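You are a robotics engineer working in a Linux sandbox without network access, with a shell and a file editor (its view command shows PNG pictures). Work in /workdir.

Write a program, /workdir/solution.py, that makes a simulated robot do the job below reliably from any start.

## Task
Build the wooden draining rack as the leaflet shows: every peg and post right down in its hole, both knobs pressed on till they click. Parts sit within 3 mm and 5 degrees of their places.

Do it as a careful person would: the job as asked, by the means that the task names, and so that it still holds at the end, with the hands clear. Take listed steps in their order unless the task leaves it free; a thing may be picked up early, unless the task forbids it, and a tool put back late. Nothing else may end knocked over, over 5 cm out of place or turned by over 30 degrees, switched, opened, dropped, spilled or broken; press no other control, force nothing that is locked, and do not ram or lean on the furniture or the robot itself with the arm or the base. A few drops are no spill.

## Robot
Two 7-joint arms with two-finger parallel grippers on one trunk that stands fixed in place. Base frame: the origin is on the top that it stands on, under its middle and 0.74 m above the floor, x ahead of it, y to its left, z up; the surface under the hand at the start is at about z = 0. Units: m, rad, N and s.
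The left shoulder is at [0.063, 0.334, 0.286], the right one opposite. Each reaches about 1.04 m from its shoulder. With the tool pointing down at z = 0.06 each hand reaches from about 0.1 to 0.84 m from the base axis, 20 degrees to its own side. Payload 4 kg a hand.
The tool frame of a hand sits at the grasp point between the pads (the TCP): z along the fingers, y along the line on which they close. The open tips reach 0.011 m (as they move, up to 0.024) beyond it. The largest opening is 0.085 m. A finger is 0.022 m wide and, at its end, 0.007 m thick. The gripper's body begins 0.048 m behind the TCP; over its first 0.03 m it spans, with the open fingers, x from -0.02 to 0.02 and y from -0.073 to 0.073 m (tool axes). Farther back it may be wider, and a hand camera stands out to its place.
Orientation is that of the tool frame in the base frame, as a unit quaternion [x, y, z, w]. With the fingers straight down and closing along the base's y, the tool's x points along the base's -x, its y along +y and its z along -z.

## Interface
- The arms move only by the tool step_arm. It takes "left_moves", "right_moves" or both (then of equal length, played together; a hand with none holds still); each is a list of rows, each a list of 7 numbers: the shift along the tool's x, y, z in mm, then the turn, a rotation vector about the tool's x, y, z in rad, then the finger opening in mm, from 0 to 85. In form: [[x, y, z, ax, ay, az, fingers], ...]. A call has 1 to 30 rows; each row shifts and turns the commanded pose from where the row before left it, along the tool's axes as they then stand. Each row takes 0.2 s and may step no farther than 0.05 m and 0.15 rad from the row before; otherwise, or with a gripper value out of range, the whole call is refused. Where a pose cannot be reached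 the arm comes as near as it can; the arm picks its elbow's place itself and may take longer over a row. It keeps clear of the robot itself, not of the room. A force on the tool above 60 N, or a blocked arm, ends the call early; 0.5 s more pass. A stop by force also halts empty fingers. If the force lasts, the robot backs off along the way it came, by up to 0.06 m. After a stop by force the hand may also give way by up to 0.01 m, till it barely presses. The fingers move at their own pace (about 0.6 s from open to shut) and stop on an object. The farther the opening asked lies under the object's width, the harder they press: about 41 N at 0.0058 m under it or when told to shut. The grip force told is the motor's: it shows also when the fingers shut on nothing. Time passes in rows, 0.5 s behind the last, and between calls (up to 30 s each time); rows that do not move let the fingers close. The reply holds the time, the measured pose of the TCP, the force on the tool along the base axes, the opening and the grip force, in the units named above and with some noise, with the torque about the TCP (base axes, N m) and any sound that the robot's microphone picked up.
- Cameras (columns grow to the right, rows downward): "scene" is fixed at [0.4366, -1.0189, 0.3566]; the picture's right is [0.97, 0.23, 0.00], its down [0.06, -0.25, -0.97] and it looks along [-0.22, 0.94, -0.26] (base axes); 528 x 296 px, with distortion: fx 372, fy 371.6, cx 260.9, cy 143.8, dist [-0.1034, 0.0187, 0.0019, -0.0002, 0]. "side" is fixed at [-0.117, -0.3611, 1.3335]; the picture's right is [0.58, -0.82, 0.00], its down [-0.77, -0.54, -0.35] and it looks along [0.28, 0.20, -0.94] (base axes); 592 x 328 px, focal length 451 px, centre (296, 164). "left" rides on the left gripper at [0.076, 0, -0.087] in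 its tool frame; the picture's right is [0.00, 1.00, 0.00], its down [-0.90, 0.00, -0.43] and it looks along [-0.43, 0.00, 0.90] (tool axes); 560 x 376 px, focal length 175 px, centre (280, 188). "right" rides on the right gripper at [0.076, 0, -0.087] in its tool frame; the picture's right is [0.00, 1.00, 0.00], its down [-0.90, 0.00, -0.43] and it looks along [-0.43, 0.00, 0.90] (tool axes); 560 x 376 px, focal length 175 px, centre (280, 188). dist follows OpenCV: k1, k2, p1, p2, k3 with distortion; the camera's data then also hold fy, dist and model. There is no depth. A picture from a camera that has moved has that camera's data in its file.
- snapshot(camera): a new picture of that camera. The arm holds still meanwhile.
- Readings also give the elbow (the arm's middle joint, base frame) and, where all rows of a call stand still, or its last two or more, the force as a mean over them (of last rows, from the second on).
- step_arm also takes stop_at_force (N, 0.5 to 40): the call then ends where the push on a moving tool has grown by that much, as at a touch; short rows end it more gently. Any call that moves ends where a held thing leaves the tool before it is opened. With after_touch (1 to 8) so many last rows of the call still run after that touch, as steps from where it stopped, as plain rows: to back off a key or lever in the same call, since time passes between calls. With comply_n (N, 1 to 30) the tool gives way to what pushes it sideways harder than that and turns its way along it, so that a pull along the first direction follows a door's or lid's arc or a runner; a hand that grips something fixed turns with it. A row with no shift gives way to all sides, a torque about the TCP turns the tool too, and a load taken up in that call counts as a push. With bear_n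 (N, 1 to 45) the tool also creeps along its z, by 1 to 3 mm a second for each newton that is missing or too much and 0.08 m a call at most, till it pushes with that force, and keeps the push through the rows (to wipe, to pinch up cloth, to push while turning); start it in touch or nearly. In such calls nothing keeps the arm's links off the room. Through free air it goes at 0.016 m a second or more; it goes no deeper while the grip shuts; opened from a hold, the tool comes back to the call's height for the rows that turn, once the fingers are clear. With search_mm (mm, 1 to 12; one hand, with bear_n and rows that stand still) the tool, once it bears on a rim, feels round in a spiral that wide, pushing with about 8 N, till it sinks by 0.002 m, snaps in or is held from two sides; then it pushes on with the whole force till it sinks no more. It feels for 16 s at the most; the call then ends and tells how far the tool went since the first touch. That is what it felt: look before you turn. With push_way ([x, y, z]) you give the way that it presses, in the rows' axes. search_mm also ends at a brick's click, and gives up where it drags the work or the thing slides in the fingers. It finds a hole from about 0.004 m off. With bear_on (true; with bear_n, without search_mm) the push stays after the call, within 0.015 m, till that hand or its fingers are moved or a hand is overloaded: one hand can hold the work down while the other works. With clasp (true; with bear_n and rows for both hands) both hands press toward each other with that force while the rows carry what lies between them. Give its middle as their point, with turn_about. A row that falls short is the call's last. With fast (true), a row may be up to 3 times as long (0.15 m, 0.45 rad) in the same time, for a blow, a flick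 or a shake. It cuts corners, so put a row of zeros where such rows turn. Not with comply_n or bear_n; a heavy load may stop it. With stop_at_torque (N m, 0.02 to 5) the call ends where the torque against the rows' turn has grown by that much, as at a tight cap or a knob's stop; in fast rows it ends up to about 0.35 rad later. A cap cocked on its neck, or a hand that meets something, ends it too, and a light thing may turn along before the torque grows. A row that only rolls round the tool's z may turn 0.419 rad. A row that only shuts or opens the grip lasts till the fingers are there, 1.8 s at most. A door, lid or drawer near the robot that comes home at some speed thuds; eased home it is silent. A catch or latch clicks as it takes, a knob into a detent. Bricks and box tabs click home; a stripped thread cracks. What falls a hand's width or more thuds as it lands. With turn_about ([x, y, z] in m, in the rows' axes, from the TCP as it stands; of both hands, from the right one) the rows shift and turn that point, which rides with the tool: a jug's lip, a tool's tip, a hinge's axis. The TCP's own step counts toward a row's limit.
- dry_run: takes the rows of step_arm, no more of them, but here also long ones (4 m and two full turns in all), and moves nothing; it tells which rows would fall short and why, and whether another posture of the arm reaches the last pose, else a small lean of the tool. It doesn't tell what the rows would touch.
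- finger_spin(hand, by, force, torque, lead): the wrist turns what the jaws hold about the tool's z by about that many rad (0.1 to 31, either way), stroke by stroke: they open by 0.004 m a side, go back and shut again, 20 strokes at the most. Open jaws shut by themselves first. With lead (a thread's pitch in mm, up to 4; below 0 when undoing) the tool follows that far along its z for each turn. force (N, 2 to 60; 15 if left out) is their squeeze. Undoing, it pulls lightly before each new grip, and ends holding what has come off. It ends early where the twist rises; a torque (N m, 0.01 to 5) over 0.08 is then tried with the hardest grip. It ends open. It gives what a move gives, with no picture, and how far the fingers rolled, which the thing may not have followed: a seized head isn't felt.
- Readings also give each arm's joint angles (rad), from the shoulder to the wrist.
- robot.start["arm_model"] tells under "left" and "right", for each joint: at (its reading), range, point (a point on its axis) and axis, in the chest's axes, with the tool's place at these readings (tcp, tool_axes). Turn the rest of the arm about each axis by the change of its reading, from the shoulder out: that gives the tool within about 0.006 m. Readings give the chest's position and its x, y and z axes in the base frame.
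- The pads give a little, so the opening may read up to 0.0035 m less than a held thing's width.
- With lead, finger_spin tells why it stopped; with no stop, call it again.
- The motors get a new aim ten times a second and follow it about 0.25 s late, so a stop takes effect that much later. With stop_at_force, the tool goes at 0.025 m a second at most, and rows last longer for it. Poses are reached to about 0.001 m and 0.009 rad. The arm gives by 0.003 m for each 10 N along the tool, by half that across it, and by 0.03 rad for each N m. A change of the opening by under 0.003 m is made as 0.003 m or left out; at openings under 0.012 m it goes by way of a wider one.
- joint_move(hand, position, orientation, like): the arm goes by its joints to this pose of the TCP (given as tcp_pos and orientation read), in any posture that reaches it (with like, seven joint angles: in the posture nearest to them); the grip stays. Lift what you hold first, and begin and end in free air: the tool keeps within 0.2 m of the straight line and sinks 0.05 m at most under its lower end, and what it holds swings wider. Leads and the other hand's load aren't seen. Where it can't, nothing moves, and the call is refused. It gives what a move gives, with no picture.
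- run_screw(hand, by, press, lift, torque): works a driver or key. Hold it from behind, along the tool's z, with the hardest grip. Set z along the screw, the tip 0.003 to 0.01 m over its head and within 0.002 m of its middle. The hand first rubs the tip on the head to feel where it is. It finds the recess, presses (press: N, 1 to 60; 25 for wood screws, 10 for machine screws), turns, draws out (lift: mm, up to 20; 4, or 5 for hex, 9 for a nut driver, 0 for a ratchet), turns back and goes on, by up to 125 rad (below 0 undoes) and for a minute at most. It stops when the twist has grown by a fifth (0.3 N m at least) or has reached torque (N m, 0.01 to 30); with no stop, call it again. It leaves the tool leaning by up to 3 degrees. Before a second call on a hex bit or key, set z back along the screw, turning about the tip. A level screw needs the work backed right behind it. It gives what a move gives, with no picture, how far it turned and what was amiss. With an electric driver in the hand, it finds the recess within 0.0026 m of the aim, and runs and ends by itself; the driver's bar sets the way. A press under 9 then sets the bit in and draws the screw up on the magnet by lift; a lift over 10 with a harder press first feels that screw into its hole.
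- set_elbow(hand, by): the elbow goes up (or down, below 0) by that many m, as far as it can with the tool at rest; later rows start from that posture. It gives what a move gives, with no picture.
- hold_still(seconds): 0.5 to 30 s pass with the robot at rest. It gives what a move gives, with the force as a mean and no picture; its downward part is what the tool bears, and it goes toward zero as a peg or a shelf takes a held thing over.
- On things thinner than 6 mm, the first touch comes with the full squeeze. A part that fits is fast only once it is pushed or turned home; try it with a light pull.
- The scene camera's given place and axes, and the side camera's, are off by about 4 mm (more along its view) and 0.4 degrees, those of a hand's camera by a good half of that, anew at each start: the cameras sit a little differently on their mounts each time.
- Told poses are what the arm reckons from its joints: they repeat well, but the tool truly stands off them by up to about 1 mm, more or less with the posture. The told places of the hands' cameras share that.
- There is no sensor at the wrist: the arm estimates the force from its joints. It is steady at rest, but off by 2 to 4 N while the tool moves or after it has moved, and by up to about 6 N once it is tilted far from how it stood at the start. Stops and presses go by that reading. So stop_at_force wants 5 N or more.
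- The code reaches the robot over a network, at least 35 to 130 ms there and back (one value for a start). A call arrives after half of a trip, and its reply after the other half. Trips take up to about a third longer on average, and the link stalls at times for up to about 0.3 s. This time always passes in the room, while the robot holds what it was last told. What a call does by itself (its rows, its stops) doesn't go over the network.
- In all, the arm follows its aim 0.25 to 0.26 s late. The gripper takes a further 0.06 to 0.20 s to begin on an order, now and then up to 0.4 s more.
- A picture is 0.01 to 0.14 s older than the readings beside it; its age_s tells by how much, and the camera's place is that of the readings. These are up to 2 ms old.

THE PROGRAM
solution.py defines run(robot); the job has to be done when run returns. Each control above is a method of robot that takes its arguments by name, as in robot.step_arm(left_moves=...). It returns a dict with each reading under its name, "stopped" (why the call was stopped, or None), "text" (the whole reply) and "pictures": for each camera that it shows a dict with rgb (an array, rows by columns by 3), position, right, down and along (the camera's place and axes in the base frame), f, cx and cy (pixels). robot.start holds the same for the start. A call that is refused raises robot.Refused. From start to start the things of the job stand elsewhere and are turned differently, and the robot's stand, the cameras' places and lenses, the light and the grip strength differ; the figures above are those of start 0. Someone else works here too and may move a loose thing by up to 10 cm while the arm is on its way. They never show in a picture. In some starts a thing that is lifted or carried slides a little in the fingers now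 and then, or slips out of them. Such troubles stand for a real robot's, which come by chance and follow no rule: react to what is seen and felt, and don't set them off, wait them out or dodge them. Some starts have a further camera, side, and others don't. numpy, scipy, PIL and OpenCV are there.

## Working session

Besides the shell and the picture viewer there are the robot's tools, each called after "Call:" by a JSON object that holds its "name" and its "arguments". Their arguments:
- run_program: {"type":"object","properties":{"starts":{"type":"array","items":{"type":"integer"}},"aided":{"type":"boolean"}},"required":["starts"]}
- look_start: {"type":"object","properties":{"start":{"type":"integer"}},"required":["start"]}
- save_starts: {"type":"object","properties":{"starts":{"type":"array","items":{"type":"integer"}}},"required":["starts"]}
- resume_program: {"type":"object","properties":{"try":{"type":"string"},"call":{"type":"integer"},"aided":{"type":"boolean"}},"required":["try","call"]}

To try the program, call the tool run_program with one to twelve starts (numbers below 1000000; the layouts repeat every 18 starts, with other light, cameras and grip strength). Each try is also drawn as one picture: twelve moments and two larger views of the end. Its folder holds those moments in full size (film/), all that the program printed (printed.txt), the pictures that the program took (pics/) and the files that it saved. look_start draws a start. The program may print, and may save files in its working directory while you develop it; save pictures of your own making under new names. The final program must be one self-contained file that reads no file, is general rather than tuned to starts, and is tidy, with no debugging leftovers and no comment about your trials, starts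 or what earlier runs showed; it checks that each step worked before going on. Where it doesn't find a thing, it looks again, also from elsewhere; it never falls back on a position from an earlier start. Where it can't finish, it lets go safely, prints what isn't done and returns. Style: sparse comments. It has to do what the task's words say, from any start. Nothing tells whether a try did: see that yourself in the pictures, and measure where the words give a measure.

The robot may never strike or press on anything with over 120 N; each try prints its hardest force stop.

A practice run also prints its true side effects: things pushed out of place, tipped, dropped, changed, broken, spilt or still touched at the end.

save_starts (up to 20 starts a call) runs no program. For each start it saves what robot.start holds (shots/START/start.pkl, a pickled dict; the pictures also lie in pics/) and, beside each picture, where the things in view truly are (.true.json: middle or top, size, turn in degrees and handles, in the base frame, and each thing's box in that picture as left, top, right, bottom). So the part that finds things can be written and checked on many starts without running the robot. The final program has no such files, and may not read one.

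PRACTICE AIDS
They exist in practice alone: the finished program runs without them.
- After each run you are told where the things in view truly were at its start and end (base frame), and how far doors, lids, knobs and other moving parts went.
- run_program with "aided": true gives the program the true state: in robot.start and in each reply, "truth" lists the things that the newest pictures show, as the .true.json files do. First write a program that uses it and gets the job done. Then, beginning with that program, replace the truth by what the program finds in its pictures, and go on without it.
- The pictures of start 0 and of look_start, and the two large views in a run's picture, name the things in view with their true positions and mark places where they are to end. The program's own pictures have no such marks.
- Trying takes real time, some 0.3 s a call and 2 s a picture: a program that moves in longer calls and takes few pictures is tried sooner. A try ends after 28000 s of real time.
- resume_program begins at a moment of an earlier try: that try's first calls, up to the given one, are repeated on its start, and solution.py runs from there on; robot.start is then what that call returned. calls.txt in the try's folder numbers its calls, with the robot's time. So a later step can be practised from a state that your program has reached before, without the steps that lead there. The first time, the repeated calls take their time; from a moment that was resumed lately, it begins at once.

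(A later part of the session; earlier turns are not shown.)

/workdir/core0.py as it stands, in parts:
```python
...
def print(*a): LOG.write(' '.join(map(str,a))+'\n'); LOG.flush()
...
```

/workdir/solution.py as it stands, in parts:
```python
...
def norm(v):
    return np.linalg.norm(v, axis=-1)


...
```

View /workdir/runs/052_start2063/film.png

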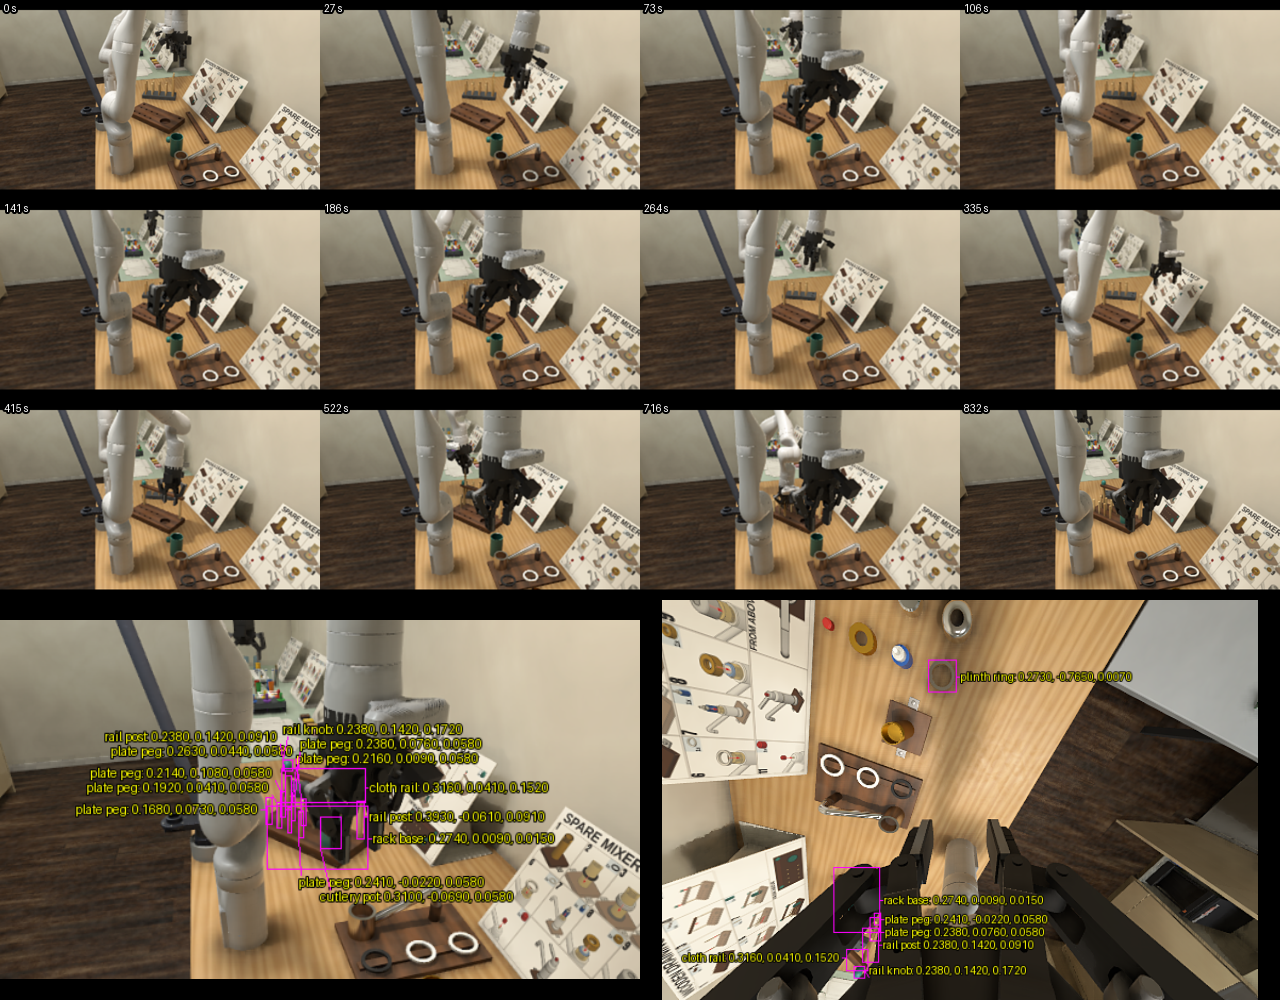

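View /workdir/runs/052_start2061/film.png

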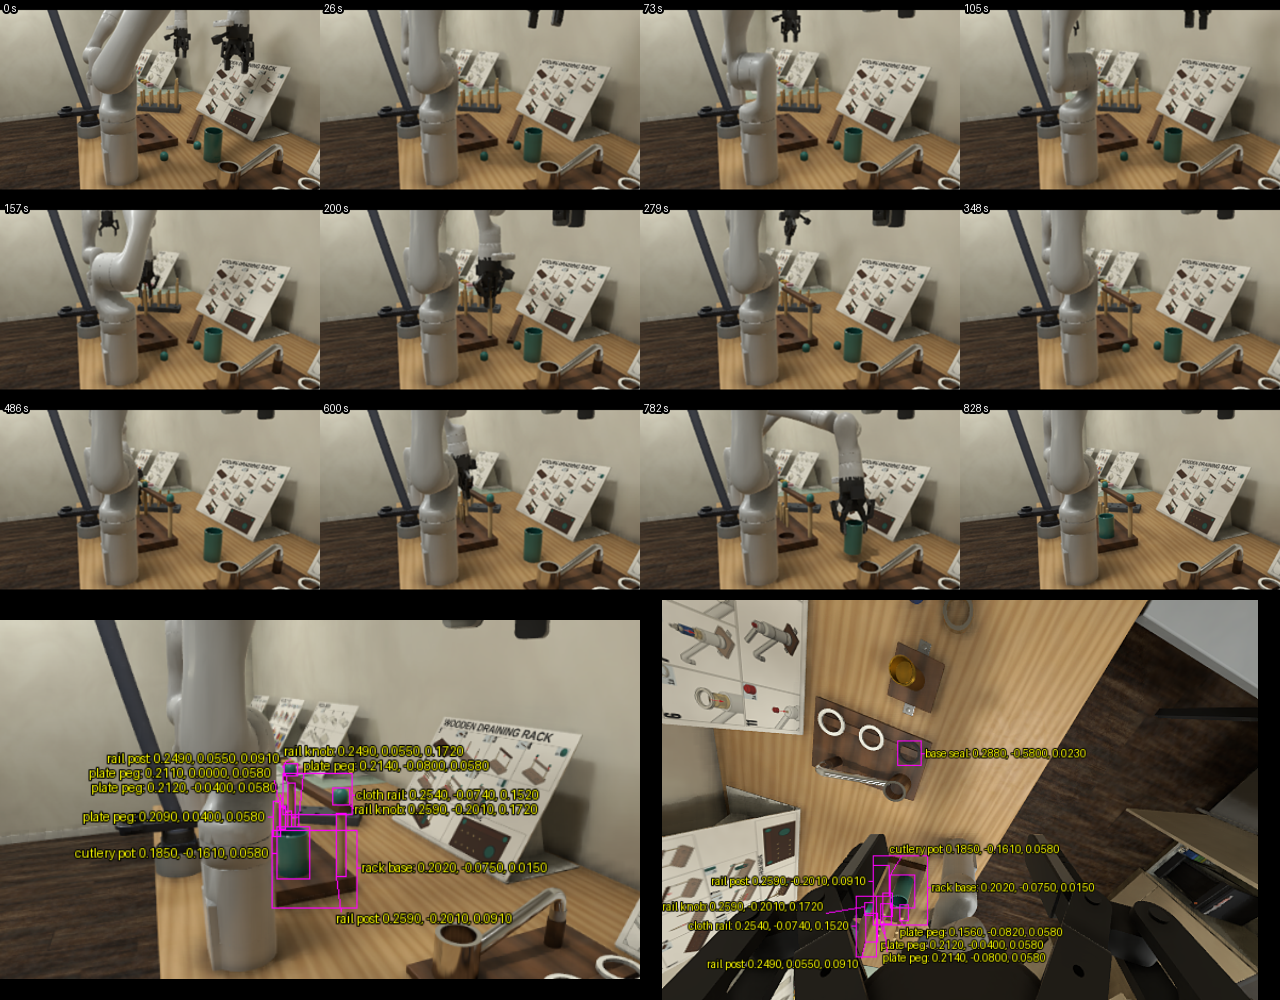

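```bash
cd /workdir && cat > /tmp/chk.py <<'E'
import numpy as np
D={
2055:((.302,-.07,-89),[(.255,-.036),(.256,-.076),(.253,.044),(.254,.004),(.313,-.035),(.314,-.074),(.311,.045),(.312,.006)],[(.35,.06),(.357,-.196)],(.354,-.068,-89),(.285,-.155)),
2056:((.238,-.025,-78),[(.186,0),(.194,-.039),(.169,.078),(.177,.039),(.242,.012),(.251,-.027),(.226,.09),(.234,.051)],[(.262,.112),(.316,-.139)],(.289,-.014,102),(.236,-.112)),
2057:((.203,-.006,-90),[(.157,.029),(.157,-.011),(.157,.109),(.157,.069),(.215,.029),(.215,-.011),(.215,.109),(.215,.07)],[(.255,.123),(.255,-.134)],(.255,-.006,90),(.184,-.09)),
2058:((.244,-.076,-156),[(.257,-.02),(.22,-.036),(.329,.013),(.293,-.003),(.281,-.072),(.244,-.089),(.353,-.039),(.317,-.056)],[(.382,-.07),(.149,-.176)],(.264,-.123,24),(.159,-.092)),
2059:((.142,-.168,8),[(.114,-.218),(.153,-.213),(.034,-.229),(.074,-.224),(.106,-.161),(.145,-.156),(.026,-.172),(.066,-.166)],[(.008,-.134),(.262,-.1)],(.135,-.117,-172),(.229,-.178)),
2060:((.253,-.07,-41),[(.196,-.082),(.227,-.108),(.136,-.029),(.166,-.056),(.234,-.038),(.265,-.064),(.174,.014),(.204,-.012)],[(.19,.053),(.384,-.114)],(.288,-.03,139),(.304,-.141)),
2061:((.202,-.075,-88),[(.155,-.042),(.156,-.082),(.151,.038),(.153,-.002),(.212,-.04),(.214,-.08),(.209,.04),(.211,0)],[(.249,.055),(.259,-.201)],(.254,-.074,-88),(.185,-.161)),
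2062:((.25,-.014,-21),[(.2,-.044),(.238,-.059),(.126,-.015),(.163,-.029),(.222,.01),(.259,-.004),(.147,.039),(.184,.025)],[(.149,.082),(.388,-.012)],(.269,.035,158),(.322,-.064)),
2063:((.274,.009,-53),[(.216,.009),(.241,-.022),(.168,.073),(.192,.041),(.263,.044),(.287,.012),(.214,.108),(.238,.076)],[(.238,.142),(.393,-.061)],(.316,.041,-53),(.31,-.069)),
2064:((.246,.111,87),[(.291,.074),(.293,.114),(.287,-.006),(.289,.034),(.233,.076),(.234,.116),(.229,-.004),(.231,.036)],[(.188,-.015),(.2,.241)],(.194,.114,-93),(.271,.195)),
2065:((.243,-.004,-34),[(.189,-.023),(.221,-.045),(.122,.022),(.155,0),(.221,.025),(.254,.002),(.155,.07),(.188,.047)],[(.167,.111),(.378,-.033)],(.273,.039,-34),(.302,-.068)),
2066:((.286,-.037,-93),[(.242,0),(.24,-.04),(.245,.08),(.243,.04),(.299,-.003),(.298,-.043),(.303,.077),(.301,.037)],[(.344,.088),(.332,-.168)],(.338,-.041,88),(.262,-.121))}
PH=np.array([(u,v) for v in (.012,-.046) for u in (-.115,-.075,-.035,.005)]);QH=np.array([(-.128,.052),(.128,.052)])
for s,(b,pegs,posts,rail,pot) in D.items():
    a=np.radians(b[2]);R=np.array([[np.cos(a),-np.sin(a)],[np.sin(a),np.cos(a)]])
    L=lambda p:(np.atleast_2d(p)-b[:2])@R
    e=lambda p,h:np.linalg.norm(L(p)[:,None]-np.atleast_2d(h)[None],axis=2).min(0).max()*1e3
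    print(s,'mm: pegs %.1f posts %.1f rail %.1f pot %.1f  rail deg %d'%(e(pegs,PH),e(posts,QH),e(rail[:2],(0,.052)),e(pot,(.085,-.02)),abs((rail[2]-b[2]+90)%180-90)))
E
python3 /tmp/chk.py; cmp solution.py runs/052_start2066/solution.py && echo same; grep -n "#" solution.py | head -20; sed -n 1,16p solution.py; sed -n 2060,2107p solution.py
```

```text
2055 mm: pegs 1.1 posts 2.1 rail 1.1 pot 1.6  rail deg 0
2056 mm: pegs 0.5 posts 1.0 rail 0.2 pot 0.3  rail deg 0
2057 mm: pegs 1.0 posts 1.0 rail 0.0 pot 1.4  rail deg 0
2058 mm: pegs 1.5 posts 1.4 rail 1.3 pot 0.8  rail deg 0
2059 mm: pegs 0.8 posts 1.4 rail 0.5 pot 2.0  rail deg 0
2060 mm: pegs 0.5 posts 0.8 rail 1.2 pot 0.1  rail deg 0
2061 mm: pegs 1.1 posts 0.6 rail 0.8 pot 0.4  rail deg 0
2062 mm: pegs 1.2 posts 1.6 rail 0.6 pot 0.9  rail deg 1
2063 mm: pegs 1.0 posts 1.0 rail 0.8 pot 2.1  rail deg 0
2064 mm: pegs 1.3 posts 1.1 rail 0.3 pot 0.6  rail deg 0
2065 mm: pegs 1.2 posts 1.1 rail 0.9 pot 0.3  rail deg 0
2066 mm: pegs 1.1 posts 0.9 rail 1.3 pot 0.5  rail deg 1
same
16:# Parts, in metres. A pose on the table is (x, y, yaw).
253:# ---------------------------------------------------------------- seeing
591:# ---------------------------------------------------------------- moving
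862:# ---------------------------------------------------------------- finding what has fallen
1061:# ---------------------------------------------------------------- knowing where things are
1186:        # The base seldom moves, and the edge of its shadow can pass for its own.
1221:            # The leaflet shows such things too, but without bare table round them.
1342:# ---------------------------------------------------------------- getting about and looking round
1534:# ---------------------------------------------------------------- putting right what has fallen
1733:# ---------------------------------------------------------------- the job
1772:    # ---- picking up
1833:    # ---- putting in
2008:    # ---- the order of work
"""Builds the wooden draining rack: posts, rail, knobs, two rows of pegs, pot."""
import contextlib
import copy
import dataclasses
import functools
import itertools
import re

import cv2
import numpy as np
from scipy import ndimage
from scipy.optimize import least_squares, minimize
from scipy.spatial import ConvexHull
from scipy.spatial.transform import Rotation

# Parts, in metres. A pose on the table is (x, y, yaw).
        self.prepare()
        setbacks, shaken, fewest = 0, False, len(self.steps)
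        for _ in range(80):
            try:
                if shaken:
                    self.survey()
                    self.inspect()
                    shaken = False
                while self.doubted:
                    self.clear_up_doubt(self.doubted[0])
                    self.doubted = [p for p in self.doubted if p is not self.doubted[0]]
                if self.proud in self.bench.base.riders:
                    self.drive_home(self.proud)
                elif self.to_do():
                    self.advance(*self.to_do()[0])
                elif self.inspect():
                    return
            except Trouble as trouble:
                print('Looking again:', trouble)
                setbacks += 1
                if setbacks > 9:
                    break
                self.doubted += trouble.parts
                shaken = not any(p in self.held() for p in trouble.parts) or setbacks % 2 == 0
            if len(self.to_do()) < fewest:
                setbacks, fewest = 0, len(self.to_do())
        raise Lost('too much went wrong')

    def withdraw(self):
        for arm in self.arms:
            if arm.load:
                with contextlib.suppress(Trouble):
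                    self.set_down(arm)
            if arm.load:
                self.let_go(arm)
        if self.active:
            self.park(self.active)


def run(robot):
    job = Job(robot)
    try:
        job.build()
    except Exception as reason:
        left = [kind.name for kind, _, _ in job.to_do()]
        print('Not done (%s). Still to do: %s.' % (reason, ', '.join(left + ['the last check'])))
    with contextlib.suppress(Trouble, robot.Refused):
        job.withdraw()
```

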